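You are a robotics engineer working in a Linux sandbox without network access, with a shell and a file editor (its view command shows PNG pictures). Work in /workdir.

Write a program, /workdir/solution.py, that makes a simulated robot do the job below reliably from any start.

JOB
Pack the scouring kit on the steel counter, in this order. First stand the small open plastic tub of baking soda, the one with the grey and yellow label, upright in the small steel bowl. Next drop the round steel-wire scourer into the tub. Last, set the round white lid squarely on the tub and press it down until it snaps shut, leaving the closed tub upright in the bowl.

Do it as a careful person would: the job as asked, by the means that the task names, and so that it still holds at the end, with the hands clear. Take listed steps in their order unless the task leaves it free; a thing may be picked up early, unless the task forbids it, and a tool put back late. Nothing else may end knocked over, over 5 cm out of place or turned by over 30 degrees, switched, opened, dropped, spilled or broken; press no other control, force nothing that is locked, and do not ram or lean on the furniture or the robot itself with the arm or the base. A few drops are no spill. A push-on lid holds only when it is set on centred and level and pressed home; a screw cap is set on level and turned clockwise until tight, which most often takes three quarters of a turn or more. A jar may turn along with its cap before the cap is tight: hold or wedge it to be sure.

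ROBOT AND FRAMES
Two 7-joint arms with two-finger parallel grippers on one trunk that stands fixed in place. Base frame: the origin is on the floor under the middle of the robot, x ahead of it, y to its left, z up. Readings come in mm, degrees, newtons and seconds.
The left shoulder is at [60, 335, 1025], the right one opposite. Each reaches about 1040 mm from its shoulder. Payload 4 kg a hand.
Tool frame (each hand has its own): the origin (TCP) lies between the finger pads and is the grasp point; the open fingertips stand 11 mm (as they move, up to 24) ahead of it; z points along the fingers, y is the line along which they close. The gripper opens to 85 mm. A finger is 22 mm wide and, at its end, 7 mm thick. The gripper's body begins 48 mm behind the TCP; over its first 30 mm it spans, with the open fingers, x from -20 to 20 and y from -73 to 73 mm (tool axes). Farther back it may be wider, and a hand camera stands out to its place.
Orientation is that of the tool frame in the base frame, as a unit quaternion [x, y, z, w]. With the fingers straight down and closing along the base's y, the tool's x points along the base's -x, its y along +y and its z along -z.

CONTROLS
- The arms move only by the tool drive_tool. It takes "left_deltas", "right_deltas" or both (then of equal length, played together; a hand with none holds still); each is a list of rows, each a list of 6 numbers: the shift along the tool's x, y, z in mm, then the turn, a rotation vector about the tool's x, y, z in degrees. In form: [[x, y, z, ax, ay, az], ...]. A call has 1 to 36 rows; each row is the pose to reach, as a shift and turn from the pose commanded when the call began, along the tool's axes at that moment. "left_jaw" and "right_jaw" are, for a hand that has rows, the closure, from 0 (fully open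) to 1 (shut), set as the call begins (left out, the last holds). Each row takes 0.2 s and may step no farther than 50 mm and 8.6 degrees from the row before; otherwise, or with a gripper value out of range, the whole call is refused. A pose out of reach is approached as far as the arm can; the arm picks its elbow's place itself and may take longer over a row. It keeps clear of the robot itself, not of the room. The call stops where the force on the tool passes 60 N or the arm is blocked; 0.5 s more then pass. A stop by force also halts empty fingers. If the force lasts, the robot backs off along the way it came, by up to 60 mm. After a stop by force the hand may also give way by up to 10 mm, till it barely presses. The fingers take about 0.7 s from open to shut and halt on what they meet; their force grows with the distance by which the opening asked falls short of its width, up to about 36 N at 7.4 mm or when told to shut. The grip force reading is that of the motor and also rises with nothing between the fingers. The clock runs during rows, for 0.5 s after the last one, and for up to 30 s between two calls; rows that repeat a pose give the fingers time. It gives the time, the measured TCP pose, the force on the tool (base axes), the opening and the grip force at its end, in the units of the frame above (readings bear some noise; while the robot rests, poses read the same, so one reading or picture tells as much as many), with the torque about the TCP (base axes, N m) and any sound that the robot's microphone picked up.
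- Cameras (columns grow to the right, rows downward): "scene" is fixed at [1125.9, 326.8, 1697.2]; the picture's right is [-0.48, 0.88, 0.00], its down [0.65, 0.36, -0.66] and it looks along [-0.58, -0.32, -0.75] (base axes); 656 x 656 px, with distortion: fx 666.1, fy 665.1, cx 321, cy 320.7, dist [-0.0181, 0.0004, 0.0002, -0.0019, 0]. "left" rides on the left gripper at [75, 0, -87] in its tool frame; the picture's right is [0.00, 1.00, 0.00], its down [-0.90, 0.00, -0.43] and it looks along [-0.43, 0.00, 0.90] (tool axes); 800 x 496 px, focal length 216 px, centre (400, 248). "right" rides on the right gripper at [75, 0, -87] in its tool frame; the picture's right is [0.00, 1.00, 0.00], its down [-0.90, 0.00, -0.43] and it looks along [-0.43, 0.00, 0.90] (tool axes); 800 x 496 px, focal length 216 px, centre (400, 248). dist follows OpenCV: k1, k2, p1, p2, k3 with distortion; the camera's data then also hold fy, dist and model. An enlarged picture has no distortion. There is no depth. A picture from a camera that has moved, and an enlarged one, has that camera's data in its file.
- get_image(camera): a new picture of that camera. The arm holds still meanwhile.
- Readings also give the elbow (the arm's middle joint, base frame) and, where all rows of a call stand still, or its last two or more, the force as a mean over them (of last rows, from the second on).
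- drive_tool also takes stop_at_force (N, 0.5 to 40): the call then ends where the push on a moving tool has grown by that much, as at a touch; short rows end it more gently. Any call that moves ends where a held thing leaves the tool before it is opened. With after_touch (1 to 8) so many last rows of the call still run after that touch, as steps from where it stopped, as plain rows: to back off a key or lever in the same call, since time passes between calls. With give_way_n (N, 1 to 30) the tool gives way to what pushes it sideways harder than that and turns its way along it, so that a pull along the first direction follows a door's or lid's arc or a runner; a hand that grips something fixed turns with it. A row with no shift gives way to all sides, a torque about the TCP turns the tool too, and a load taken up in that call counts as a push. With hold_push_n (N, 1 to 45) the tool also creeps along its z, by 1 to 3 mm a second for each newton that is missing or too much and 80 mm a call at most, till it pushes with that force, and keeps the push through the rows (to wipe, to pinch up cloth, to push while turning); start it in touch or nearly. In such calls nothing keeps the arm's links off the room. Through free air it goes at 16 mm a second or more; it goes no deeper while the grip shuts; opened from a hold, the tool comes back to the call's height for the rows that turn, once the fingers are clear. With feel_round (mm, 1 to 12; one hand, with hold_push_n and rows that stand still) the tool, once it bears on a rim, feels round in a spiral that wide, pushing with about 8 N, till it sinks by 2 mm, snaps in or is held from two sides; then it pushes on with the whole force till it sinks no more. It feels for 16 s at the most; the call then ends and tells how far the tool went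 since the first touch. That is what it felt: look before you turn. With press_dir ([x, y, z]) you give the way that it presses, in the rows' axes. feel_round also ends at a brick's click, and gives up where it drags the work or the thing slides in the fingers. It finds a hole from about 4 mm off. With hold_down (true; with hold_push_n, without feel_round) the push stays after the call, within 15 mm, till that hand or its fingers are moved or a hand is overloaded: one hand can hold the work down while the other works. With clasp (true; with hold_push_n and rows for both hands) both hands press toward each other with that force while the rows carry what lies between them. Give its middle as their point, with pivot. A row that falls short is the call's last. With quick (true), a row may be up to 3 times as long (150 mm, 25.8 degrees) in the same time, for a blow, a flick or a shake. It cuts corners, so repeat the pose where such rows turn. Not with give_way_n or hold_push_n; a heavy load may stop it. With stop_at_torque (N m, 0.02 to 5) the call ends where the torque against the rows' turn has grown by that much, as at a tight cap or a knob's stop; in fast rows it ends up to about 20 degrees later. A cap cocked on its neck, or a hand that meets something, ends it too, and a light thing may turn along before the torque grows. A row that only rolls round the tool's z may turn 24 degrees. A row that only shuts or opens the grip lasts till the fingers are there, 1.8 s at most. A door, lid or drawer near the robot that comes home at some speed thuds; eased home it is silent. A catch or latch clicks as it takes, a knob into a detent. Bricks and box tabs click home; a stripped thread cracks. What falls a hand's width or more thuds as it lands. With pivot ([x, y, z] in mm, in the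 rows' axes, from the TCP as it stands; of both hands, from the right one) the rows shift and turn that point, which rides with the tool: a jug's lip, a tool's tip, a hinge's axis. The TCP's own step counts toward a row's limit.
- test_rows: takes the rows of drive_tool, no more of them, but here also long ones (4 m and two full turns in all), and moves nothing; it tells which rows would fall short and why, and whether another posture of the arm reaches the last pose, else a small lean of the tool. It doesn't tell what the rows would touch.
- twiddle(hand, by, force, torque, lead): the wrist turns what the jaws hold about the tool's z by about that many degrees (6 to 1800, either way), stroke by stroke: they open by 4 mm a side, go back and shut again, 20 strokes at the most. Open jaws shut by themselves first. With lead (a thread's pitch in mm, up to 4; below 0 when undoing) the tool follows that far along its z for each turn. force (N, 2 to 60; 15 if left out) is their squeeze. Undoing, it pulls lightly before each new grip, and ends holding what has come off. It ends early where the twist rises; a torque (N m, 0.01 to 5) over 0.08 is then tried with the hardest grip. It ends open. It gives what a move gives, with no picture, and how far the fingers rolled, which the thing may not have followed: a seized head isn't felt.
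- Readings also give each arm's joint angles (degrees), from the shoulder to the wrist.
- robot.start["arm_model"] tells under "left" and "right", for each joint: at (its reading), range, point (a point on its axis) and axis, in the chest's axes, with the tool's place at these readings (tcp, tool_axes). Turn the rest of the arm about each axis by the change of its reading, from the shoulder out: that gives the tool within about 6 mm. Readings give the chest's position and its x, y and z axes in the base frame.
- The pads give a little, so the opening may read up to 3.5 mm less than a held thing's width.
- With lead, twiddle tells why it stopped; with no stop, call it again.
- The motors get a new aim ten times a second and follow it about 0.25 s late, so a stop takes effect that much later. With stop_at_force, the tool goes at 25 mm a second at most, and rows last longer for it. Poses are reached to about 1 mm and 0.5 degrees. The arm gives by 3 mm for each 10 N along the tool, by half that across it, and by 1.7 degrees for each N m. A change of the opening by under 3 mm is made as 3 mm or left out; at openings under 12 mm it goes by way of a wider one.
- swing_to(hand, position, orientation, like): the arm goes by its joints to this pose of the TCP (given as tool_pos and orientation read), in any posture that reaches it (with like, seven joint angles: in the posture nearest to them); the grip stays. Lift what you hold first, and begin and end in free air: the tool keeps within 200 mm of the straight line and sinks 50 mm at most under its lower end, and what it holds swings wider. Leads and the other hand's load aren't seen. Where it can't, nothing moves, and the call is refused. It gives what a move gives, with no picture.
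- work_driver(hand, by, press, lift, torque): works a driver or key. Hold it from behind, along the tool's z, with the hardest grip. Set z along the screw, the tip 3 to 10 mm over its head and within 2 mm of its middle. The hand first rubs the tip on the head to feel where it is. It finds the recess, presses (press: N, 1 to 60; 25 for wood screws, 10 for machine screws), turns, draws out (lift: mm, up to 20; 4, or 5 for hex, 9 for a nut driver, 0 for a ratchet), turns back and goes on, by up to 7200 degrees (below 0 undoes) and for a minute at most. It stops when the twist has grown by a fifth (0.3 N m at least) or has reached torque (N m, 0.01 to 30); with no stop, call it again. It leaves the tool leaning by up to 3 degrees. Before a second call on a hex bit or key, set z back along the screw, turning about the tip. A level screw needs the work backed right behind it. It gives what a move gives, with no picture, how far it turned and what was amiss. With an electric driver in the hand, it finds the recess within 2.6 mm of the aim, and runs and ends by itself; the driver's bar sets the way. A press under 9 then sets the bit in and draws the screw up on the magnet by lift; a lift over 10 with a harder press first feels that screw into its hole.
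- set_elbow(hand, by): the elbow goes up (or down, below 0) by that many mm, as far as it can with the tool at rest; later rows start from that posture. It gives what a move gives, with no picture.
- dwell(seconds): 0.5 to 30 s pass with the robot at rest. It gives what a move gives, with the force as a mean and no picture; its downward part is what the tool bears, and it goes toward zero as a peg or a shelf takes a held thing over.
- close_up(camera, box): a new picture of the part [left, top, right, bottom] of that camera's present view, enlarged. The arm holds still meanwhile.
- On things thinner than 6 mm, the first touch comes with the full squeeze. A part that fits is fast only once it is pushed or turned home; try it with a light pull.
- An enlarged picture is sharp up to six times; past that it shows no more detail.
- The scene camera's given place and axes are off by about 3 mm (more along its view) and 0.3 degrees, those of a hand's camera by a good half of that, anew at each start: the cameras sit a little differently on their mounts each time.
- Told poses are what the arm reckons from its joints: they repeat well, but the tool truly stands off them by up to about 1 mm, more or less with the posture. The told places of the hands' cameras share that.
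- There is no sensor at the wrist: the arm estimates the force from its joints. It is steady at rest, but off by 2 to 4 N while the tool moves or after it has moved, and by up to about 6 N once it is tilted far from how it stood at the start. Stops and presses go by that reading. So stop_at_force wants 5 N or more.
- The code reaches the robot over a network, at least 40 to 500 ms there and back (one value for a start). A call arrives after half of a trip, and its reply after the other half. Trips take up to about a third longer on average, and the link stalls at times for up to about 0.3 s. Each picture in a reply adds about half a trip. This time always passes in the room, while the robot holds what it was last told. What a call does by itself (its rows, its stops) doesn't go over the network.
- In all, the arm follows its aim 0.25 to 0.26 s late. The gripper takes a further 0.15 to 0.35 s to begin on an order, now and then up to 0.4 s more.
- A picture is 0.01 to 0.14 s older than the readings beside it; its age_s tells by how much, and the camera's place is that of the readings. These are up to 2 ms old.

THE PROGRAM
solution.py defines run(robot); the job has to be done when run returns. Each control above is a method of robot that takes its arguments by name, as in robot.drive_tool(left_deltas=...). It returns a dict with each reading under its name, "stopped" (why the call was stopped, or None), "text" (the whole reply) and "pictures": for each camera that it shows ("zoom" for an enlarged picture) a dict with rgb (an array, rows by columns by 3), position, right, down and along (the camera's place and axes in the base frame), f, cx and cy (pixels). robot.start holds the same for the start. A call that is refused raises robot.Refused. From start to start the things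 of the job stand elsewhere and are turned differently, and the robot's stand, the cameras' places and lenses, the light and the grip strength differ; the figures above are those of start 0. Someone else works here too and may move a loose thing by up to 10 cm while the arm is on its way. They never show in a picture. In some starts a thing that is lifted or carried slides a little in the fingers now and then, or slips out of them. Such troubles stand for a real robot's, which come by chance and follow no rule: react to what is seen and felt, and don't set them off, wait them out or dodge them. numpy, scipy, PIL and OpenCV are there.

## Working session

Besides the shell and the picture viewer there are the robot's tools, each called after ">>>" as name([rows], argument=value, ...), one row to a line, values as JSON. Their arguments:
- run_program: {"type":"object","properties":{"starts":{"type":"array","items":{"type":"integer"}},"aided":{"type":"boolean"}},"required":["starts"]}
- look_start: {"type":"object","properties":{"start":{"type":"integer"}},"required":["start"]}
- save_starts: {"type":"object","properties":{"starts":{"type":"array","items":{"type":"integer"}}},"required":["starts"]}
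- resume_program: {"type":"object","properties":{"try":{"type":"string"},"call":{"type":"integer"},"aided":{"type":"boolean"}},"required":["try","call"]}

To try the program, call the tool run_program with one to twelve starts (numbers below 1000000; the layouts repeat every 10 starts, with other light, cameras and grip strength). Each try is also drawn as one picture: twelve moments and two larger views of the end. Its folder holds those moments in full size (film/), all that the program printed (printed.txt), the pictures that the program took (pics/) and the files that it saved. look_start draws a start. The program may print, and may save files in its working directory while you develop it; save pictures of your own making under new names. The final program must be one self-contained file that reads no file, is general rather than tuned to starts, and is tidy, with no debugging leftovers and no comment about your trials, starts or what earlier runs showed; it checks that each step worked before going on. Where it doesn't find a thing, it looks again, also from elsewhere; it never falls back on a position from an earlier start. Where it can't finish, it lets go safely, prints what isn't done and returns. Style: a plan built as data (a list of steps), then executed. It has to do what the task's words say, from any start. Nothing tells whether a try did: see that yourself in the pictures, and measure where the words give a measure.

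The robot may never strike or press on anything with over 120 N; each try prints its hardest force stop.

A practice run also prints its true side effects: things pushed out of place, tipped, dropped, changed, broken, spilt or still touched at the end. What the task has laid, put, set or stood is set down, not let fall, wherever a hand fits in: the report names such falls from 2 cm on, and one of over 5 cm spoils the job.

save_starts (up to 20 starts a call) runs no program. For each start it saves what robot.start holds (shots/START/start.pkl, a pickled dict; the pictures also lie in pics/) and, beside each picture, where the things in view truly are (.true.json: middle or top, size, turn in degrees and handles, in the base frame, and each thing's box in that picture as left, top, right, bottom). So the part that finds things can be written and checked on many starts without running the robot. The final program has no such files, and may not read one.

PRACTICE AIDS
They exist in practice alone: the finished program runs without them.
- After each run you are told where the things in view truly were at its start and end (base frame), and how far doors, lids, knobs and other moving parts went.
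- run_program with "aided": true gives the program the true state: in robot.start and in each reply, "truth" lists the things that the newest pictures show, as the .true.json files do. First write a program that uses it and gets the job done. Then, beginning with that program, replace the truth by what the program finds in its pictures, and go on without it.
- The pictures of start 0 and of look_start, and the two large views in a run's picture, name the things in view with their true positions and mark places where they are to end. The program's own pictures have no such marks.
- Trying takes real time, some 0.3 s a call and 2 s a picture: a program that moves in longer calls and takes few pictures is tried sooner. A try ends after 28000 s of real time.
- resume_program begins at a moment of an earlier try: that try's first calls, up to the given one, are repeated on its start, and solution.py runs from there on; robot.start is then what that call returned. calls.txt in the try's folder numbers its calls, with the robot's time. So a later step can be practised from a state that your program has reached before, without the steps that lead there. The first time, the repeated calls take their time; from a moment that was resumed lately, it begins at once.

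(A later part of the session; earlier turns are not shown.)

```bash
cd /workdir/dev; cat b_vision.py | head -c 29000
```

```text
# --------------------------------------------------------------------------- pictures

SPOKES = 120     # directions in which a ring is looked for


class View:
    """A picture with its camera; reads brightness and colour at points of the room."""

    def __init__(self, picture):
        self.eye = np.array(picture["position"], float)
        self.axes = np.array([picture["right"], picture["down"], picture["along"]], float)
        self.focal = np.array([picture["f"], picture.get("fy", picture["f"])], float)
        self.middle = np.array([picture["cx"], picture["cy"]], float)
        self.dist = picture.get("dist", np.zeros(5))
        logs = np.log(picture["rgb"].astype(np.float32) + 12)
        self.size = np.array(logs.shape[1::-1])
        self.bright = logs.mean(axis=2)
        self.tan = (logs[..., 0] + logs[..., 1]) / 2 - logs[..., 2] - abs(logs[..., 0] - logs[..., 1])

    def pixels(self, points):
        local = (points - self.eye) @ self.axes.T
        x, y = np.moveaxis(local[..., :2] / np.maximum(local[..., 2:], 1.0), -1, 0)
        k1, k2, p1, p2, _ = self.dist
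        r2 = np.minimum(x * x + y * y, 4.0)
        radial = 1 + k1 * r2 + k2 * r2 * r2
        bent = np.stack([x * radial + 2 * p1 * x * y + p2 * (r2 + 2 * x * x),
                         y * radial + 2 * p2 * x * y + p1 * (r2 + 2 * y * y)], axis=-1)
        return bent * self.focal + self.middle

    def grain(self, point):
        """The width that a pixel has at a point."""
        return max((point - self.eye) @ self.axes[2], 1.0) / self.focal[0]

    def meet(self, sights, point, normal):
        """Where sight lines meet a plane."""
        return self.eye + sights * ((point - self.eye) @ normal / (sights @ normal))[..., None]

    def read(self, image, points):
        """Values of an image at a grid of points; NaN outside the picture."""
        where = np.clip(self.pixels(points) - 0.5, -9, 9999).astype(np.float32)
        return cv2.remap(image, where, None, cv2.INTER_LINEAR, borderValue=np.nan)


def level_grid(xs, ys, z):
    return np.stack(np.broadcast_arrays(xs[:, None], ys[None, :], z), axis=-1)


def blurred(image, width):
    return cv2.GaussianBlur(image, (0, 0), width)


def filtered(image, kernel):
    return cv2.filter2D(image.astype(np.float32), -1, (kernel / np.abs(kernel).sum()).astype(np.float32))


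def polar(radius, cell):
    """Distance and direction of each cell of a square kernel."""
    steps = np.arange(-int(radius / cell) - 3, int(radius / cell) + 4) * cell
    x, y = np.meshgrid(steps, steps, indexing="ij")
    return np.hypot(x, y), np.arctan2(y, x)


def circle_map(image, radius, cell, bright_inside):
    """For each cell, how well the image's edges follow a circle round it (1 at best)."""
    image = blurred(image, 0.7)
    slope = np.nan_to_num(np.gradient(image, axis=0) + 1j * np.gradient(image, axis=1))
    slope /= np.hypot(abs(slope), 0.015)
    r, phi = polar(radius, cell)
    band = np.exp(-0.5 * ((r - radius) / (0.6 * cell)) ** 2)
    slope, phi = (-slope, phi) if bright_inside else (slope ** 2, 2 * phi)
    return 2 / np.pi * (filtered(slope.real, band * np.cos(phi)) + filtered(slope.imag, band * np.sin(phi)))


def likeness(view, kind, xs, ys, ground):
    """For each place of a grid, how much the view looks as if the thing stood there."""
    shape, cell = SHAPES[kind], xs[1] - xs[0]
    if kind in ("scourer", "fallen tub"):
        image = view.read(view.bright, level_grid(xs, ys, ground + 0.55 * shape.height))
        r, _ = polar(shape.radius + 20, cell)
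        rough = np.minimum(np.nan_to_num(np.hypot(*np.gradient(image))), 0.2) / 0.2
        inner = filtered(rough, (r > 12) & (r < shape.radius - 3))
        if kind == "fallen tub":
            return inner
        outer = filtered(rough, (r > shape.radius + 8) & (r < shape.radius + 20))
        return 0.6 * (inner - outer) + 0.5 * circle_map(-image, shape.radius, cell, True)
    ring = shape.outline
    grid = level_grid(xs, ys, ground + shape.height - ring.drop)
    image = view.read(view.bright, grid)
    score = circle_map(image * ring.sign, ring.radius, cell, ring.order == 1)
    if kind == "tub":
        r, _ = polar(shape.radius, cell)
        tan = np.nan_to_num(view.read(view.tan, grid)) > np.median(view.tan) + 0.15
        score *= 0.4 + np.minimum(3 * filtered(tan, r < shape.radius - 3), 0.6)
    return score


def novelty(now, before, kind, xs, ys, ground):
    """For each place of a grid, the share of a thing's outline in which a fixed camera's view has changed."""
    shape = SHAPES[kind]
    grid = level_grid(xs, ys, ground + shape.height / 2)
    changed = abs(np.nan_to_num(now.read(now.bright, grid) - before.read(before.bright, grid))) > 0.12
    return filtered(changed, polar(shape.radius, xs[1] - xs[0])[0] < shape.radius)


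def candidates(views, kind, ground, before=None, cell=2.5, count=4):
    """The likeliest places of a thing, best first; rather where the last view differs from the one `before`."""
    xs, ys = np.arange(250, 1150, cell), np.arange(-750, 750, cell)
    maps = [cv2.dilate(likeness(view, kind, xs, ys, ground), np.ones((3, 3))) for view in views]
    score = blurred(np.sum(np.maximum(maps, 0) ** 2, axis=0), 1.0)
    if before:
        score *= 0.05 + novelty(views[-1], before, kind, xs, ys, ground) ** 2
    found = []
    for _ in range(count):
        i, j = np.unravel_index(score.argmax(), score.shape)
        found.append(replace(resting(kind, np.array([xs[i], ys[j], ground])), support=score[i, j]))
        score[np.hypot(xs[:, None] - xs[i], ys[None, :] - ys[j]) < (40 if before else 25)] = 0
    return found


def counter_height(views):
    """Roughly, the height at which the round things line up best in all views."""
    def agreement(z):
        return sum(candidates(views, kind, z, cell=4.0, count=1)[0].support for kind in ("tub", "bowl", "lid"))
    return max(np.arange(690.0, 931.0, 12.0), key=agreement)


def through_mouth(view, thing, sights):
    """Which sight lines pass in through a thing's open top."""
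    passes = view.meet(sights, thing.top, thing.axis)
    return np.linalg.norm(passes - thing.top, axis=-1) < SHAPES[thing.kind].radius - 4


def trace(view, thing, ring, reach):
    """Sight lines to the points of a ring that show within `reach` of where it is expected."""
    centre = thing.top - ring.drop * thing.axis
    step = max(0.6 * view.grain(centre), 0.1)
    half = int((1.5 * reach + 2 + 3 * ring.width) / step)
    offsets = np.arange(-half, half + 1) * step
    fine = spokes(thing.axis, 5 * SPOKES)
    points = centre + (ring.radius + offsets)[None, :, None] * fine[:, None, :]
    profiles = view.read(getattr(view, ring.shade), points).reshape(SPOKES, 5, -1).mean(axis=1)
    width = max(1.8, max(min(reach / 4, 1.2), ring.width) / step)
    response = np.nan_to_num(gaussian_filter1d(profiles, width, order=ring.order, mode="nearest"))
    response = np.maximum(-ring.sign * response * width ** ring.order, 0)
    floor = 0.004 + 2 * np.percentile(response, 60, axis=1, keepdims=True)
    votes = response / (response + 2 * floor)

    shifts = np.linspace(-reach, reach, 2 * int(min(reach / (width * step), 14)) + 3)
    trials = np.array(list(product(shifts, shifts, shifts[abs(shifts) <= reach / 3])))
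    phi = (np.arange(SPOKES) + 0.4) * 2 * np.pi / SPOKES
    paths = trials @ np.array([np.cos(phi), np.sin(phi), np.ones(SPOKES)]) / step + len(offsets) // 2
    paths = np.clip(np.round(paths).astype(int), 1, len(offsets) - 2)
    rows = np.arange(SPOKES)
    path = paths[votes[rows, paths].sum(axis=1).argmax()]

    near = abs(np.arange(len(offsets)) - path[:, None]) <= 1.2 * width + (shifts[1] - shifts[0]) / step / 2
    peak = np.clip((response * near).argmax(axis=1), 1, len(offsets) - 2)
    before, at, after = (response[rows, peak + k] for k in (-1, 0, 1))
    good = (at > floor[:, 0]) & (at > before) & (at >= after)
    radii = ring.radius + offsets[peak] + step * (after - before) / np.maximum(2 * (2 * at - before - after), 1e-9)
    sights = centre + radii[:, None] * fine[2::5] - view.eye
    return sights[good & through_mouth(view, thing, sights)] if ring in SHAPES[thing.kind].inner else sights[good]


def fit_rings(view, guess, reach=12.0, lean=0.05):
    """Refine a round thing's pose, whose place may be off by `reach` and its axis by `lean`."""
    shape = SHAPES[guess.kind]
    start = np.append(guess.top, guess.axis[:2] / guess.axis[2])
    slack = np.array([10.0, np.radians(lean), np.radians(lean)])

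    def posed(pose):
        return Thing(guess.kind, pose[:3].copy(), unit(np.append(pose[3:], 1.0)))

    def misses(pose, traces):
        thing, parts = posed(pose), []
        for ring, sights in traces:
            centre = thing.top - ring.drop * thing.axis
            parts.append(np.linalg.norm(view.meet(sights, centre, thing.axis) - centre, axis=1) - ring.radius)
        return np.concatenate(parts) / (shape.blur + 0.5 * view.grain(guess.top))

    def softened(pose, traces):
        miss = misses(pose, traces)
        return np.concatenate([miss / np.sqrt(1 + miss * miss / 2), (pose[2:] - start[2:]) / slack])

    def settled(pose):
        for span, rings in ((reach, shape.rings[:1]), (2.5, shape.rings[:1] + shape.inner),
                            (1.0, shape.rings + shape.inner)):
            traces = [(ring, trace(view, posed(pose), ring, span + ring.drop * slack[1])) for ring in rings]
            pose = least_squares(softened, pose, x_scale=[1, 1, 1, 0.02, 0.02], args=(traces,)).x
        hits = sum(np.sum(abs(misses(pose, [(ring, sights)])) < 1.5) * (0.3 if ring in shape.inner else 1.0)
                   for ring, sights in traces)
        return replace(posed(pose), support=float(hits / (SPOKES * len(shape.rings))))

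    fits = []
    for nearer in (0.0, 0.05, -0.05):
        fits.append(settled(start + np.append(nearer * (view.eye - guess.top), [0, 0])))
        if fits[-1].support > 0.9:
            break
    return max(fits, key=lambda fit: fit.support)


def bare_powder(view, tub):
    """The share of the powder's surface in sight that nothing covers."""
    radii = np.arange(3.0, POWDER.radius - 2)
    points = tub.top - POWDER.drop * tub.axis + radii[:, None, None] * spokes(tub.axis, SPOKES)
    tan = view.read(blurred(view.tan, 1.5), points) > np.median(view.tan) + 0.12
    weights = radii[:, None] * through_mouth(view, tub, points - view.eye)
    return float((tan * weights).sum() / max(weights.sum(), 1.0))


def fit_scourer(view, guess, **_):
    """Centre a guess on the patch of tangled fine lines; support is how much of the scourer that fills."""
    shape, cell = SHAPES["scourer"], 0.5
    span = np.arange(-75, 75.1, cell)
    grid = level_grid(guess.top[0] + span, guess.top[1] + span, guess.top[2] - 0.45 * shape.height)
    image = np.log(np.exp(view.read(view.bright, grid)) + 40)
    detail = np.nan_to_num(blurred(image, 0.9) - blurred(image, 2.2))
    slope = np.gradient(detail, axis=0) + 1j * np.gradient(detail, axis=1)
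    way = slope**2 / (abs(slope) + 1e-6)
    tangle = blurred(abs(slope), 4) - np.hypot(blurred(way.real, 4), blurred(way.imag, 4))
    wiry = np.clip((tangle - 0.005) / 0.004, 0, 1)
    r, _ = polar(shape.radius + 14, cell)
    score = (filtered(wiry, (r > 12) & (r < shape.radius))
             - 0.7 * filtered(wiry, (r > shape.radius + 4) & (r < shape.radius + 14)))
    i, j = np.unravel_index(blurred(score, 6).argmax(), score.shape)
    return Thing("scourer", np.append(grid[i, j, :2], guess.top[2]), support=float(score[i, j]))


def edge_reader(view, width):
    """A function that tells how clearly edges run along `ways` at `points`, 1 at best; signs tell the bright side."""
    down, right = np.gradient(blurred(view.bright, width) * width)

    def read(points, ways, signs=0):
        across = 1j * unit(view.pixels(points + ways) - view.pixels(points)) @ [1, 1j]
        slope = np.nan_to_num(view.read(right, points) + 1j * view.read(down, points)) / across
        slope /= np.hypot(abs(slope), 0.012)
        return np.where(signs, signs * slope.real, (slope * slope).real)
    return read


def fallen_edges(view, tub):
    """Points on a fallen tub's edges in sight, the way across each edge, and to which side it gets brighter."""
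    rings, sight, edges = SHAPES[tub.kind].rings, view.eye - tub.middle, []
    for ring, outward in zip(rings, (1, 0, 0, -1)):
        for spoke in spokes(tub.axis, 48):
            point = tub.top - ring.drop * tub.axis + ring.radius * spoke
            if unit(view.eye - point) @ spoke > 0.15 or outward * (view.eye - point) @ tub.axis > 0:
                edges.append((point, np.cross(spoke, tub.axis), ring.sign))
    towards = sight - sight @ tub.axis * tub.axis
    graze = min(rings[1].radius / np.linalg.norm(towards), 1.0)
    for side, share in product((1, -1), np.linspace(0, 1, 18)):
        spoke = graze * unit(towards) + side * np.sqrt(1 - graze**2) * np.cross(tub.axis, unit(towards))
        radius, drop = (np.interp(share, [0, 1], [getattr(r, key) for r in rings[1:3]]) for key in ("radius", "drop"))
        edges.append((tub.top - drop * tub.axis + radius * spoke, tub.axis, 0))
    return (np.array(column) for column in zip(*edges))


def fit_fallen(view, guess, **_):
    """Try places and headings round a guess for a tub on its side; support is how well its edges show."""
    middle, azimuth, reach, turn = guess.middle, 0.0, 33.0, 180.0
    for cell in (3.0, 1.0, 0.4):
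        read = edge_reader(view, max((0.5 * cell + 0.3) / view.grain(middle), 1.0))
        span = np.arange(-reach, reach + cell / 2, cell)
        shifts, fits = level_grid(span, span, 0.0).reshape(-1, 3), []
        for trial in azimuth + np.arange(-turn, turn + cell, 2 * cell):
            points, ways, signs = fallen_edges(view, fallen_tub(middle, trial))
            scores = read(points + shifts[:, None], ways, signs).mean(axis=1)
            fits.append((scores.max(), trial, middle + shifts[scores.argmax()]))
        support, azimuth, middle = max(fits, key=lambda fit: fit[0])
        reach, turn = 1.2 * cell, 2 * cell
    return replace(fallen_tub(middle, azimuth), support=float(support))


def leaning_lid(views, bowl):
    """The likeliest pose of a lid on its edge against the bowl; support is how well its outline shows."""
    shape, fits = SHAPES["leaning lid"], []
    readers = [edge_reader(view, 1.5 / view.grain(bowl.top)) for view in views]
    errors = np.array(list(product((-3.0, 0.0, 3.0), repeat=3)))[:, None]
    for outward, (distance, slope) in product(spokes(UP, 90), ((81, 0.34), (86, 0.46))):
        lid = Thing("leaning lid", bowl.top + distance * outward - 22 * UP, unit(outward + slope * UP))
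        rim, supports = spokes(lid.axis, 36), []
        for view, read in zip(views, readers):
            sight = view.eye - lid.top
            points = lid.top + shape.radius * rim - np.outer((rim @ sight) * (lid.axis @ sight) > 0, lid.top - lid.foot)
            hidden = (points[:, 2] < bowl.top[2]) & through_mouth(view, bowl, points - view.eye)
            supports.append((read(points + errors, np.cross(rim, lid.axis)) * ~hidden).mean(axis=1).max())
        fits.append(replace(lid, support=float(np.mean(supports))))
    return max(fits, key=lambda fit: fit.support)


def fit_lid(view, guess, reach=14.0, lean=0.05):
    """Find the label within `reach` in the plane of the guess, and refine the pose from there."""
    across, along = spokes(guess.axis, 4)[:2]
    span = np.arange(-90, 90.1, 2.0)
    shifts = span[:, None, None] * across + span[None, :, None] * along
    score = circle_map(view.read(view.bright, guess.top + shifts), LID_LABEL.radius, 2.0, True)
    near = np.linalg.norm(shifts, axis=-1) <= reach
    return fit_rings(view, replace(guess, top=guess.top + shifts[near][score[near].argmax()]), lean=lean)


def fit_upturned(view, guess, **_):
    """The faint rim tells its distance only roughly, so the lid is taken to lie at the height guessed."""
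    lid = fit_rings(view, guess)
    return replace(lid, top=view.meet(lid.top - view.eye, guess.top, UP)) if abs(lid.top - guess.top)[2] < 25 else lid


def fit(kind):
    special = {"scourer": fit_scourer, "lid": fit_lid, "fallen tub": fit_fallen, "upturned lid": fit_upturned}
    return special.get(kind, fit_rings)


def pad_edges():
    """Points (tool frame) on the edges of the open finger pads, and on which side each is brighter."""
    runs = (((-11.0, 42.5, -20.0), (-11.0, 42.5, 5.0), -1),     # lower edge
            ((-6.0, 42.5, 11.0), (7.0, 42.5, 11.0), -1),        # tip
            ((11.0, 44.0, -20.0), (11.0, 44.0, 5.0), +1))       # where the rubber meets the metal
    points = np.concatenate([np.linspace(start, end, 12) for start, end, _ in runs])
    signs = np.repeat([sign for *_, sign in runs], 12)
    return np.concatenate([points, points * [1, -1, 1]]), np.concatenate([signs, -signs])


def find_mount(view, position, axes):
    """From the open pads, where a hand camera truly sits (tool frame), and how well the pads showed."""
    points, signs = pad_edges()
    shift = np.zeros(3)
    for reach, steps, width in ((9.0, 19, 4.0), (1.5, 13, 2.0), (0.4, 9, 1.5)):
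        slope = np.gradient(blurred(view.bright, width), axis=1) * width
        trials = shift + np.array(list(product(np.linspace(-reach, reach, steps), repeat=3)))
        rise = signs * np.nan_to_num(view.read(slope, position + (points - trials[:, None]) @ axes.T))
        scores = (rise / (abs(rise) + 0.08)).mean(axis=1)
        shift = trials[scores.argmax()]
    return (view.eye - position) @ axes + shift, scores.max()
```

```bash
cd /workdir/dev; cat c_robot.py d_plan.py
```

```text
# --------------------------------------------------------------------------- the robot

UPPER_ARM, FOREARM, WRIST_TO_TCP = 420.8, 314.3, 309.5
OPEN = 85.0     # the jaws' widest opening
SHUT_TIP = np.array([-11.0, 0.0, 24.5])     # the lower corner of the shut fingers, in the tool frame
TOUCH = 6.0     # the force (N) that tells of a touch that is sought
GUARD = 8.0     # the force that ends a move close to things


class Failure(Exception):
    """The job can't be finished."""


class Setback(Failure):
    """Something went wrong that a new try may mend; the named things have to be found anew."""

    def __init__(self, words, *names):
        super().__init__(words)
        self.names = names


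class Lost(Setback):
    """A thing was moved, or slipped: nothing speaks against the route."""


class Link:
    """The robot's controls, with its latest readings and the sounds heard so far."""

    def __init__(self, robot):
        self.robot, self.readings, self.sounds = robot, dict(robot.start), []

    def call(self, control, **arguments):
        try:
            reply = getattr(self.robot, control)(**arguments)
        except self.robot.Refused as refusal:
            raise Setback(f"{control} was refused: {refusal}") from refusal
        self.readings.update(reply)
        if reply.get("heard"):
            self.sounds.append(str(reply["heard"]))
        return reply

    def heard(self, word):
        return any(word in sound for sound in self.sounds)


class Arm:
    def __init__(self, link, hand):
        self.link, self.hand = link, hand
        self.outward = 1 if hand == "left" else -1
        self.shoulder = np.add(link.readings["chest position"], [60.0, 335.0 * self.outward, 0.0])

    @property
    def position(self):
        return np.array(self.link.readings[f"{self.hand}_tool_pos"], float)

    @property
    def axes(self):
        return Rotation.from_quat(self.link.readings[f"{self.hand}_orientation"]).as_matrix()

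    @property
    def width(self):
        return self.link.readings[f"{self.hand}_grip_width"]

    @property
    def grips_firmly(self):
        return self.link.readings[f"{self.hand}_grip_force"] > 8

    def inward(self, point, reach):
        """The level shift that brings a point to within some reach of the shoulder."""
        return np.clip(apart(point, self.shoulder) - reach, 0, 100) * unit(FLAT * (self.shoulder - point))

    def posture(self, position, axes):
        """Rough joint angles, elbow up, for a pose; None where it is out of easy reach."""
        wrist = position - WRIST_TO_TCP * axes[:, 2] - self.shoulder
        span = np.linalg.norm(wrist)
        if not (300 < span < 724 and wrist[0] > 100):
            return None
        pan = np.degrees(np.arctan2(wrist[1], wrist[0]))
        lift = np.radians(angle(wrist, UP)) - np.arccos((UPPER_ARM**2 + span**2 - FOREARM**2) / (2 * UPPER_ARM * span))
        upper = UPPER_ARM * (np.sin(lift) * heading(pan) + np.cos(lift) * UP)
        if angle(wrist - upper, axes[:, 2]) > 108:
            return None
        bend = angle(upper, wrist - upper)
        nod = angle(axes[:, 2], UP) - np.degrees(lift) - bend
        return [float(a) for a in (-self.outward * pan, np.degrees(lift), 0, bend, 0, nod, 0)]

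    def drive(self, rows, jaw=None, **options):
        if jaw is not None:
            options[f"{self.hand}_jaw"] = float(1 - jaw / OPEN)
        return self.link.call("drive_tool", **{f"{self.hand}_deltas": np.asarray(rows, float).tolist()}, **options)

    def row(self, position, axes=None):
        """The shift and turn from the present pose to another."""
        turn = Rotation.from_matrix(np.eye(3) if axes is None else self.axes.T @ axes)
        return np.append((position - self.position) @ self.axes, turn.as_rotvec(degrees=True))

    def can_follow(self, poses):
        rows = [self.row(*pose).tolist() for pose in poses]
        return "fall short" not in self.link.call("test_rows", **{f"{self.hand}_deltas": rows})["text"]

    def move(self, position, axes=None, step=24.0, touch=None):
        """Go straight to a pose at about `step` mm a row. Tells whether something stopped the hand."""
        row = self.row(position, axes)
        count = min(int(max(np.linalg.norm(row[:3]) / step, np.linalg.norm(row[3:]) / 4)) + 1, 36)
        done = np.arange(1, count + 1) / count
        if touch:
            return bool(self.drive(np.outer(done, row), stop_at_force=touch)["stopped"])
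        return bool(self.drive(np.outer(done * done * (3 - 2 * done), row))["stopped"])

    def go(self, position, axes=None, step=24.0, touch=None):
        """Move through free air, and make sure of arriving."""
        for _ in range(2):
            if self.move(position, axes, step, touch):
                raise Setback(f"the {self.hand} hand was stopped on its way")
            if np.linalg.norm(position - self.position) < 2.5:
                return
        raise Setback(f"the {self.hand} hand fell short of its aim")

    def set_jaws(self, opening):
        self.drive(np.zeros((1, 6)), jaw=opening)
        self.drive(np.zeros((2, 6)))

    def swing(self, position, axes):
        self.link.call("swing_to", hand=self.hand, position=position.tolist(), like=self.posture(position, axes),
                       orientation=Rotation.from_matrix(axes).as_quat().tolist())


class Camera:
    """A camera that is fixed in the room or rides on an arm."""

    def __init__(self, link, name, arm=None):
        self.link, self.name, self.arm = link, name, arm
        self.whole = self.carrier_then = None       # the last whole picture, and whence it was taken
        self.mount, self.mount_score = None, 0.5

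    def carrier(self):
        return (self.arm.position, self.arm.axes) if self.arm else (np.zeros(3), np.eye(3))

    def view(self, picture):
        view = View(picture)
        if self.mount is not None:
            view.eye = self.arm.position + self.arm.axes @ self.mount
        return view

    def picture(self):
        self.whole = self.view(self.link.call("get_image", camera=self.name)["pictures"][self.name])
        self.carrier_then = self.carrier()
        return self.whole

    def enlarge(self, points, border=0):
        """An enlarged picture that takes in the points."""
        (origin, axes), (origin_then, axes_then) = self.carrier(), self.carrier_then
        pixels = self.whole.pixels(origin_then + (points - origin) @ axes @ axes_then.T)
        size = self.whole.size
        half = size * np.clip(((np.ptp(pixels, axis=0) + 2 * border) / size).max(), 1 / 6, 1) / 2
        middle = np.clip((pixels.min(axis=0) + pixels.max(axis=0)) / 2, half, size - half)
        box = [int(edge) for edge in (*(middle - half), *(middle + half))]
        return self.view(self.link.call("close_up", camera=self.name, box=box)["pictures"]["zoom"])

    def close_up(self, thing):
        if thing.kind == "fallen tub":
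            return self.enlarge(thing.middle + 95 * spokes(UP, 16))
        return self.enlarge(thing.top + (SHAPES[thing.kind].radius + 25) * spokes(thing.axis, 16))

    def calibrate(self):
        """Learn the camera's true place on the hand, whose jaws are open and empty."""
        position, axes = self.carrier()
        mount, score = find_mount(self.enlarge(position + pad_edges()[0] @ axes.T, border=25), position, axes)
        if score > self.mount_score:
            self.mount, self.mount_score = mount, score


# --------------------------------------------------------------------------- grips and routes

@dataclass(frozen=True)
class Grip:
    """How a thing is held."""
    tilts: tuple             # of the fingers from straight down, the best first
    ahead: float             # of the TCP, from the middle of the thing's top
    up: float
    closing: float = 0.0     # the opening asked for
    width: float = 0.0       # the least opening read in a good grip
    goal_rise: float = 0.0   # of the thing's top over the goal's when it is let go
    sag: float = 0.0         # how far it can slide down in the fingers and still be held
    reach: float = 1040.0    # how far out from the shoulder it can be lifted


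GRIPS = {
    # The tub's neck is wider than the jaws, so they slide on from the side, below it.
    "tub": Grip((50, 54, 58), -7.5, -24, closing=74, width=81, goal_rise=22.5, sag=34, reach=905),
    "scourer": Grip((42, 50, 58, 30, 65), -4, -4, closing=52, width=45, goal_rise=31),
    # The lid is wider still: the fingertips pinch it short of its widest point.
    "lid": Grip((60,), -25, 7.5, closing=77, width=83, goal_rise=10.5),
    "upturned lid": Grip((62,), -16, 15),
    "fallen tub": Grip((0, 10, 20, 28, 35, 42), 0, -48, closing=68, width=75, reach=790),
}
FINGERTIP = Grip((25, 32, 40, 48, 56), -5, 26)      # the wrist gives least when the fingers press along their length
SIDE_LOOKS = ((-115, 0), (-70, 70), (-70, -70))     # (ahead, across) from which a thing shows past shut fingers
LOOKS = ((-75, 0), *SIDE_LOOKS)
CRUISE = 165.0      # height of the TCP over the counter on the way between things
STAND_OFF = 25.0    # how far behind their grip the fingers pass the tub's neck or the lid
EASE_OFF = 70.0     # how far the hand backs away from a thing that leans on it


@dataclass(frozen=True)
class Stance:
    """The way a hand comes at a thing."""
    arm: Arm
    azimuth: float
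    tilt: float
    roll: float = 0.0

    @property
    def axes(self):
        return attitude(self.azimuth, self.tilt) @ Rotation.from_euler("z", self.roll, degrees=True).as_matrix()

    def pad_reach(self, direction):
        """How far the open fingertips reach past the TCP in a direction."""
        return 11 * abs(direction @ self.axes)[::2].sum()

    def point(self, origin, ahead=0.0, across=0.0, up=0.0):
        return origin + ahead * heading(self.azimuth) + across * heading(self.azimuth - 90) + up * UP

    def reaches(self, *positions):
        return all(self.arm.posture(position, self.axes) for position in positions)

    def across(self, tub):
        """This stance rolled so that the jaws close across a fallen tub, the camera on the side of its mouth."""
        return replace(self, roll=bearing(tub.axis @ attitude(self.azimuth, self.tilt)))

    def slant(self, tub):
        return angle(-self.axes[:, 2], tub.axis)

    def astride(self, tub, back=0.0):
        """The TCP's place with a fallen tub as deep in the jaws as the palm allows, or so far back from there."""
        depth = (3 - abs(self.slant(tub) - 96) / 2.7) * np.cross(tub.axis, self.axes[:, 1])
        return tub.top + GRIPS[tub.kind].up * tub.axis + depth - back * self.axes[:, 2]


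@dataclass(frozen=True)
class Route:
    """How one hand takes a thing, and how it lets it go."""
    cost: float
    taking: Stance
    giving: Stance
    poses: list       # that the hand passes through


def at_height(point, z):
    return np.append(point[:2], z)


def hand_hull():
    """Points (tool frame) on the outside of the open hand, its wrist and its camera."""
    even = [(11, 49.5, 12), (11, 51.5, -15), (14, 62.5, -32), (20, 73, -48), (20, 73, -78), (20, 30, -48)]
    even += [(x, y, z) for z in (-100, -150, -200, -250) for x, y in ((0, 46), (33, 33), (46, 0))]
    points = even + [(-x, y, z) for x, y, z in even]
    points += [(-40, 20, -70), (-54, 22, -85), (-54, 22, -122), (95, 22, -83), (95, 22, -110)]
    return np.array(points + [(x, -y, z) for x, y, z in points], float)


HULL = hand_hull()


def clearance(position, axes, things):
    """The least gap between the hand and the things, if it comes down from above."""
    hull = position + HULL @ axes.T
    return min((np.maximum(np.linalg.norm((hull - thing.top)[:, :2], axis=1) - SHAPES[thing.kind].radius,
                           hull[:, 2] - thing.top[2]).min() for thing in things), default=np.inf)


def awkwardness(stance, places, others):
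    """What speaks against a stance: the hand close to other things, the arm stretched or folded."""
    axes = stance.axes
    gap = min(clearance(place, axes, others) for place in places)
    stretch = np.linalg.norm(places[0] - WRIST_TO_TCP * axes[:, 2] - stance.arm.shoulder)
    return (max(25 - gap, 0) / 8) ** 2 + (max(stretch - 670, 430 - stretch, 0) / 50) ** 2


class Planner:
    """Works out the routes that seem in reach. `twist` turns them a little, for a new try."""

    def __init__(self, arms, things, ground, twist):
        self.arms, self.things, self.ground = arms, things, ground
        self.azimuths = np.arange(-101.25, 102, 22.5) + twist

    def aloft(self, point):
        return at_height(point, self.ground + CRUISE)

    def all_but(self, *names):
        return [thing for name, thing in self.things.items() if name not in names]

    def visits(self, arm, tilt, grip, top, others):
        """Routes down to a thing whose top is at `top`, and up again."""
        natural = bearing(top - arm.shoulder)
        for azimuth in self.azimuths[abs(self.azimuths - natural) < 75]:
            stance = Stance(arm, azimuth, tilt)
            tcp = stance.point(top, grip.ahead, up=grip.up)
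            behind = stance.point(tcp, -STAND_OFF)
            look, *side_looks = (self.aloft(stance.point(top, *look)) for look in LOOKS)
            places = [look, self.aloft(behind), behind, stance.point(tcp, 8), self.aloft(tcp)]
            blind = [not stance.reaches(place) for place in side_looks]
            if stance.reaches(*places) and not all(blind):
                cost = ((azimuth - natural) / 35) ** 2 + abs(natural) / 90 + 0.3 * sum(blind)
                cost += awkwardness(stance, (tcp, behind), others)
                yield Route(cost, stance, stance, [(place, stance.axes) for place in places])

    def carrying(self, name, goal):
        grip = GRIPS[name]
        start, end = self.things[name].top, self.things[goal].top + grip.goal_rise * UP
        for arm, (rank, tilt) in product(self.arms, enumerate(grip.tilts)):
            for first, last in product(self.visits(arm, tilt, grip, start, self.all_but(name)),
                                       self.visits(arm, tilt, grip, end, self.all_but(name, "bowl", "tub"))):
                cost = first.cost + last.cost + 0.5 * rank + ((first.taking.azimuth - last.giving.azimuth) / 70) ** 2
                yield Route(cost, first.taking, last.giving, last.poses[:1] + first.poses + last.poses[::-1])

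    def touching(self, point, others=()):
        for arm, (rank, tilt) in product(self.arms, enumerate(FINGERTIP.tilts)):
            for route in self.visits(arm, tilt, FINGERTIP, point, others):
                yield replace(route, cost=route.cost + 1.5 * rank)

    def clearing(self):
        """The shift, not towards the bowl, that a flat lid needs for the hand to have room. Mostly it is nil."""
        top, grip, others = self.things["lid"].top, GRIPS["lid"], self.all_but("lid")

        def cost(shift):
            routes = (route for arm in self.arms for route in self.visits(arm, *grip.tilts, grip, top + shift, others))
            return min((route.cost for route in routes), default=1e3) + 4 * shift.any() + np.linalg.norm(shift) / 50

        ways = [way for way in spokes(UP, 12) if way @ unit(top - self.things["bowl"].top) > -0.05]
        return min([0 * UP] + [length * way for length, way in product((60, 110, 160), ways)], key=cost)

    def turning_lid(self):
        """Held by one side of its skirt and rolled under the hand, the lid comes to lean with its label up."""
        lid, others = self.things["lid"], self.all_but("lid")
        grip = GRIPS[lid.kind]
        for arm, side in product(self.arms, (1, -1)):
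            for route in self.visits(arm, grip.tilts[0], grip, lid.top, others):
                pinch = route.taking.point(lid.top, grip.ahead, -side * LID_SKIRT.radius, grip.up)
                giving = replace(route.taking, tilt=76, roll=128 * side)
                yield Route(route.cost + awkwardness(route.taking, [pinch], others), route.taking, giving,
                            route.poses + self.easing(giving, lid))

    def raising_tub(self):
        """The hand that lets a tub go is never quite level, so the tub may still lean a little."""
        tub, others = self.things["tub"], self.all_but("tub")
        grip = GRIPS[tub.kind]
        for arm, azimuth, tilt in product(self.arms, range(-180, 180, 20), grip.tilts):
            taking = Stance(arm, azimuth, tilt).across(tub)
            axes, tcp = taking.axes, taking.astride(tub)
            slant, lowest = taking.slant(tub), tcp[2] + (HULL @ axes[2]).min()
            places = [self.aloft(taking.point(tub.top, *LOOKS[0])), taking.astride(tub, 70), tcp,
                      self.aloft(tcp + arm.inward(tcp, grip.reach))]
            if not (62 < slant < 128 and lowest > self.ground + 5 and taking.reaches(*places)):
                continue
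            effort = awkwardness(taking, [tcp], others) + ((slant - 85) / 12) ** 2 + (axes[2, 1] / 0.4) ** 2
            for route in self.visits(arm, min(slant, 74), GRIPS["tub"], tub.middle + 45 * UP, others):
                turn = np.degrees(Rotation.from_matrix(axes.T @ route.giving.axes).magnitude())
                poses = [(place, axes) for place in places] + self.easing(route.giving, tub)
                yield Route(effort + route.cost + (turn / 130) ** 4, taking, route.giving, poses)

    def easing(self, stance, thing):
        """The poses in which a thing is stood on its edge and left."""
        low = at_height(thing.middle, self.ground + 60)
        return [(place, stance.axes) for place in (self.aloft(low), low, stance.point(low, -EASE_OFF))]
```

```bash
cd /workdir/dev; sed -n 1,310p e_job.py
```

```text
# --------------------------------------------------------------------------- the job

# Place, azimuth and tilt of the left hand; the right one mirrors them.
LOOKOUTS = (((400, 280, 1160), 0, 38), ((560, 430, 1150), -10, 35), ((520, 170, 1220), 10, 35))
REST = ((330, 440, 1200), 0, 25)
BOWL_PLAY = 9.0     # between the bowl's wall and the foot of a tub that hangs just over its seat
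NAMES = ("tub", "bowl", "lid", "scourer")
OVERTURNED = {"tub": "fallen tub", "lid": "upturned lid"}     # how a thing may lie that has slipped out of the hand


class Job:
    """What is known of the counter, and the moves that the steps are made of."""

    def __init__(self, robot):
        self.link = Link(robot)
        self.arms = [Arm(self.link, hand) for hand in HANDS]
        self.cameras = {arm.hand: Camera(self.link, arm.hand, arm) for arm in self.arms}
        self.cameras["scene"] = Camera(self.link, "scene")
        self.untouched = None  # the scene before the job
        self.ground = None     # height of the counter
        self.things = {}       # by name, the things whose places are known, but for the load
        self.route = None      # of the hand at work
        self.stance = None     # the route's stance that it is in
        self.load = None       # the thing in that hand, in the tool frame
        self.source = None     # where it was taken from
        self.parting = None    # where the hand parted with it
        self.bowl_home = None  # the bowl as it stood before anything fell
        self.misses = 0        # setbacks that call for another route

    @property
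    def arm(self):
        return self.stance.arm

    @property
    def camera(self):
        return self.cameras[self.arm.hand]

    @property
    def planner(self):
        return Planner(self.arms, self.things, self.ground, 11.25 * (self.misses % 2))

    def aloft(self, point, extra=0.0):
        return at_height(point, self.ground + CRUISE + extra)

    def off_bowl(self, point, distance):
        """The level shift that takes a point to at least some distance from the bowl's middle."""
        outward = FLAT * (point - self.things["bowl"].top)
        return np.clip(distance - np.linalg.norm(outward), 0, 60) * unit(outward)

    # ---- seeing

    def inspect(self, guess, camera=None, sag=0.0, **slack):
        """A thing's pose from an enlarged picture; None if it isn't about where guessed, or up to `sag` lower."""
        view = (camera or self.camera).close_up(guess)
        fits = [fit(guess.kind)(view, replace(guess, top=guess.top - drop * UP), **slack)
                for drop in np.arange(0, max(sag, 1), 14)]
        believed = [found for found in fits if found.support >= SHAPES[guess.kind].enough
                    and -25 < guess.top[2] - found.top[2] < max(sag, 25)]
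        return max(believed, key=lambda found: found.support - angle(found.axis, guess.axis) / 50, default=None)

    def mistaken(self, found, eye):
        """The white rims of the tub and the lid can pass for each other, nearer or farther along the sight line."""
        rims = [self.things[name].top for name in ("tub", "lid") if name in self.things]
        return found.kind not in ("bowl", "scourer") and any(angle(found.top - eye, rim - eye) < 1.5 for rim in rims)

    def search(self, kind, views, before=None):
        """Look for a kind of thing all over the counter; None if it doesn't show."""
        for guess in candidates(views, kind, self.ground, before):
            near, far = sorted((self.cameras[hand] for hand in HANDS), key=lambda c: apart(c.whole.eye, guess.top))
            for camera in (near, self.cameras["scene"], far):
                found = self.inspect(guess, camera)
                if found and not self.mistaken(found, camera.whole.eye):
                    return found
        return None

    def search_round_bowl(self):
        """Look for the lid on its edge against the bowl; None if it doesn't show."""
        bowl = self.things["bowl"]
        found = leaning_lid([camera.enlarge(bowl.middle + 130 * spokes(UP, 16)) for camera in self.cameras.values()], bowl)
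        return found if found.support >= SHAPES[found.kind].enough else None

    def pictures(self):
        return [camera.picture() for camera in self.cameras.values()]

    def overview(self, lookout):
        self.park(lookout)
        return self.pictures()

    def survey(self):
        """Find the counter's height and all the things, from one lookout after another."""
        for lookout in LOOKOUTS:
            views = self.overview(lookout)
            for hand in HANDS:
                self.cameras[hand].calibrate()
            if not self.things:
                self.untouched, self.ground = views[-1], counter_height(views)
            for name in NAMES:
                found = self.things.get(name) or self.search(name, views)
                if found:
                    self.things[name] = found
                feet = [thing.foot[2] for thing in self.things.values() if thing.kind != "scourer"]
                self.ground = float(np.median(feet or self.ground))
            if len(self.things) == len(NAMES):
                return
        raise Setback("not found: " + ", ".join(name for name in NAMES if name not in self.things))

    def find(self, name):
        """A thing's pose. If it isn't known, it is looked for from one lookout after another."""
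        for lookout in LOOKOUTS:
            if name not in self.things:
                views = self.overview(lookout)
                found = self.search(name, views)
                if not found and name == "lid":
                    found = self.search_round_bowl()
                if not found and name in OVERTURNED:
                    found = self.search(OVERTURNED[name], views, self.untouched)
                if found:
                    self.things[name] = found
        if name not in self.things:
            raise Failure(f"the {name} is nowhere to be seen")
        return self.things[name]

    def look_for(self, guess, looks, **slack):
        """A thing's pose as seen from close by, from one place after another; None if it doesn't show."""
        places = [self.aloft(self.stance.point(guess.top, *look)) for look in looks]
        for place in filter(self.stance.reaches, places):
            self.arm.go(place, self.stance.axes)
            seen = self.inspect(guess, **slack)
            if seen:
                return seen
        return None

    def look_at(self, name, looks):
        """Measure a thing anew that should be about where it was."""
        seen = self.look_for(self.things[name], looks, lean=0.05 if name == "bowl" else 5.0)
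        if not seen:
            raise Lost(f"the {name} is not where it was", name)
        self.things[name] = seen
        return seen

    def see_bowl(self):
        """Make sure that the bowl, with all in it, is still under the hand that hides most of it."""
        bowl = self.things["bowl"]
        for camera in sorted(self.cameras.values(), key=lambda camera: camera is not self.camera):
            seen = fit_rings(camera.close_up(bowl), bowl, reach=8.0)
            if seen.support > 0.28 and apart(seen.top, bowl.top) < (8 if camera is self.camera else 14):
                return
        raise Lost("the bowl is not where it was", "bowl", "tub")

    def carried(self):
        """The load's pose in the room."""
        axes = self.arm.axes
        return replace(self.load, top=self.arm.position + axes @ self.load.top, axis=axes @ self.load.axis)

    def hold(self, thing):
        axes = self.arm.axes
        self.load = replace(thing, top=(thing.top - self.arm.position) @ axes, axis=thing.axis @ axes)

    def sag(self):
        """How far the load has slid down in the fingers."""
        return self.arm.position[2] - self.carried().top[2] - GRIPS[self.load.kind].up

    def part(self):
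        self.load, self.parting = None, self.arm.position

    def see_load(self):
        """Make sure that the load is still in the hand, and see how it sits there."""
        guess = self.carried()
        seen = self.inspect(guess, sag=GRIPS[guess.kind].sag - self.sag(), lean=8.0)
        held = seen and apart(seen.top, guess.top) < 25 if guess.kind == "scourer" else self.arm.grips_firmly
        if not held:
            self.part()
            self.bowl_home = self.bowl_home or self.things.get("bowl")
            raise Lost(f"the {guess.kind} slipped out of the fingers")
        self.hold(seen or guess)

    # ---- moving

    def rise(self, extra=0.0):
        aim = self.aloft(self.arm.position, extra)
        if self.arm.position[2] < aim[2] - 2:
            self.arm.move(aim, step=14.0)

    def park(self, pose):
        """Take both empty hands to a pose and its mirror image, the one at work first."""
        place, azimuth, tilt = pose
        if self.stance:
            self.rise(50)
        for arm in sorted(self.arms, key=lambda arm: arm.position[2]):
            position = np.array(place, float) * [1, arm.outward, 1]
            if np.linalg.norm(arm.position - position) > 10:
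                arm.swing(position, attitude(azimuth * arm.outward, tilt))
        self.stance = None

    def choose(self, routes):
        """Settle on the best route that the arm can follow, from where it is or else from rest."""
        def open_to(route):
            return route.taking.arm.can_follow(route.poses)

        routes = sorted(routes, key=lambda route: route.cost)
        if not routes:
            raise Setback("no hand reaches there")
        best = routes[0]
        if not (self.stance and self.arm is best.taking.arm and open_to(best)):
            self.park(REST)
            best = next(filter(open_to, routes[:25]), best)
        self.route, self.stance = best, best.giving

    def bring(self, top, axis=UP, **manner):
        """Take the load's top to a place, with its axis as given."""
        axes = turn_onto(self.stance.axes @ self.load.axis, axis) @ self.stance.axes
        self.arm.go(top - axes @ self.load.top, axes, **manner)

    def feel_down(self, depth):
        """Go down slowly till the hand or its load bears on something. Tells whether it does."""
        return self.arm.move(self.arm.position - depth * UP, step=1.2, touch=TOUCH)

    def back_out(self, distance=STAND_OFF):
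        """Take the open fingers clear of the thing between them."""
        self.arm.move(self.stance.point(self.arm.position, -distance), step=4.0, touch=GUARD)
        self.rise()

    # ---- picking up

    def close_in(self, name, place, step=6.0):
        """Take the open hand to a place by a thing, and see that the thing is still there."""
        thing, origin = self.things[name], self.arm.position
        stopped = self.arm.move(place, self.stance.axes, step, GUARD)
        seen = not stopped and self.inspect(thing, lean=5.0)
        if not seen or apart(seen.top, thing.top) > 10:
            self.arm.move(origin, step=step)
            raise Lost(f"the {name} is not where it was", name)
        self.things[name] = seen

    def beside(self, name, ahead, up):
        return self.stance.point(self.things[name].top, ahead, up=up)

    def come_down(self, name, ahead):
        """Bring the open fingertips down to just over the height of a thing."""
        place = self.beside(name, ahead, self.stance.pad_reach(UP) + 8)
        self.arm.go(self.aloft(place), self.stance.axes)
        self.close_in(name, place)

    def close_jaws(self, grip):
        """Tells whether the jaws closed on a thing as they should; if not, they open again."""
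        self.arm.set_jaws(grip.closing)
        gripped = self.arm.width >= grip.width
        if not gripped:
            self.arm.set_jaws(OPEN)
        return gripped

    def grasp_tub(self, grip):
        self.come_down("tub", grip.ahead - STAND_OFF)
        self.close_in("tub", self.beside("tub", grip.ahead - STAND_OFF, grip.up))
        self.close_in("tub", self.beside("tub", grip.ahead, grip.up), step=2.0)
        self.arm.move(self.beside("tub", grip.ahead, grip.up), step=1.0)
        return self.close_jaws(grip)

    def grasp_fallen_tub(self, grip):
        for back in (70, 40):
            self.stance = self.stance.across(self.things["tub"])
            self.close_in("tub", self.stance.astride(self.things["tub"], back))
        self.arm.move(self.stance.astride(self.things["tub"]), step=2.0, touch=GUARD)
        return self.close_jaws(grip)

    def grasp_scourer(self, grip):
        self.come_down("scourer", grip.ahead)
        self.close_in("scourer", self.beside("scourer", grip.ahead, grip.up))
        return self.close_jaws(grip)

    def grasp_lid(self, grip):
        """Skim the open fingertips over the counter till they push the lid a little, and pinch it."""
        self.come_down("lid", grip.ahead - STAND_OFF)
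        self.close_in("lid", self.beside("lid", grip.ahead - STAND_OFF, grip.up), step=3.0)
        for push in (5, 13):
            self.arm.go(self.beside("lid", grip.ahead + push, grip.up), self.stance.axes, step=2.0)
            if self.close_jaws(grip):
                return True
        return False

    def grasp_upturned_lid(self, grip):
        """Pinch the skirt, with one fingertip just clear of the lid's floor."""
        self.come_down("lid", grip.ahead)
        skirt = self.stance.point(self.things["lid"].top, across=-np.sign(self.route.giving.roll) * LID_SKIRT.radius)
        self.arm.go(skirt + 6 * UP - self.stance.axes @ SHUT_TIP, self.stance.axes, step=6.0, touch=GUARD)
        self.arm.set_jaws(22)
        self.feel_down(16)
        self.arm.move(self.arm.position + 1.5 * UP)
        return self.close_jaws(grip)

    def take(self, name, grasp):
        """Grip a thing, and slide it out from under the bowl's rim and to where the arm can lift it."""
        self.stance = self.route.taking
        kind = self.look_at(name, LOOKS).kind
        grip = GRIPS[kind]
        gripped = grasp(self, grip)
        thing = self.things.pop(name)
        if not gripped:
            self.back_out()
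            raise Setback(f"the {name} was not gripped")
        if kind in ("tub", "lid") and abs(thing.foot[2] - self.ground) < 5:
            self.ground = float(thing.foot[2])
        if kind == name:
            thing = replace(thing, top=self.stance.point(self.arm.position, -grip.ahead, up=-grip.up))
        shift = self.arm.inward(thing.middle, grip.reach)
        if apart(thing.middle, self.things["bowl"].top) > SHAPES["bowl"].radius:
            shift += self.off_bowl(thing.middle, 122)
        if shift.any():
```

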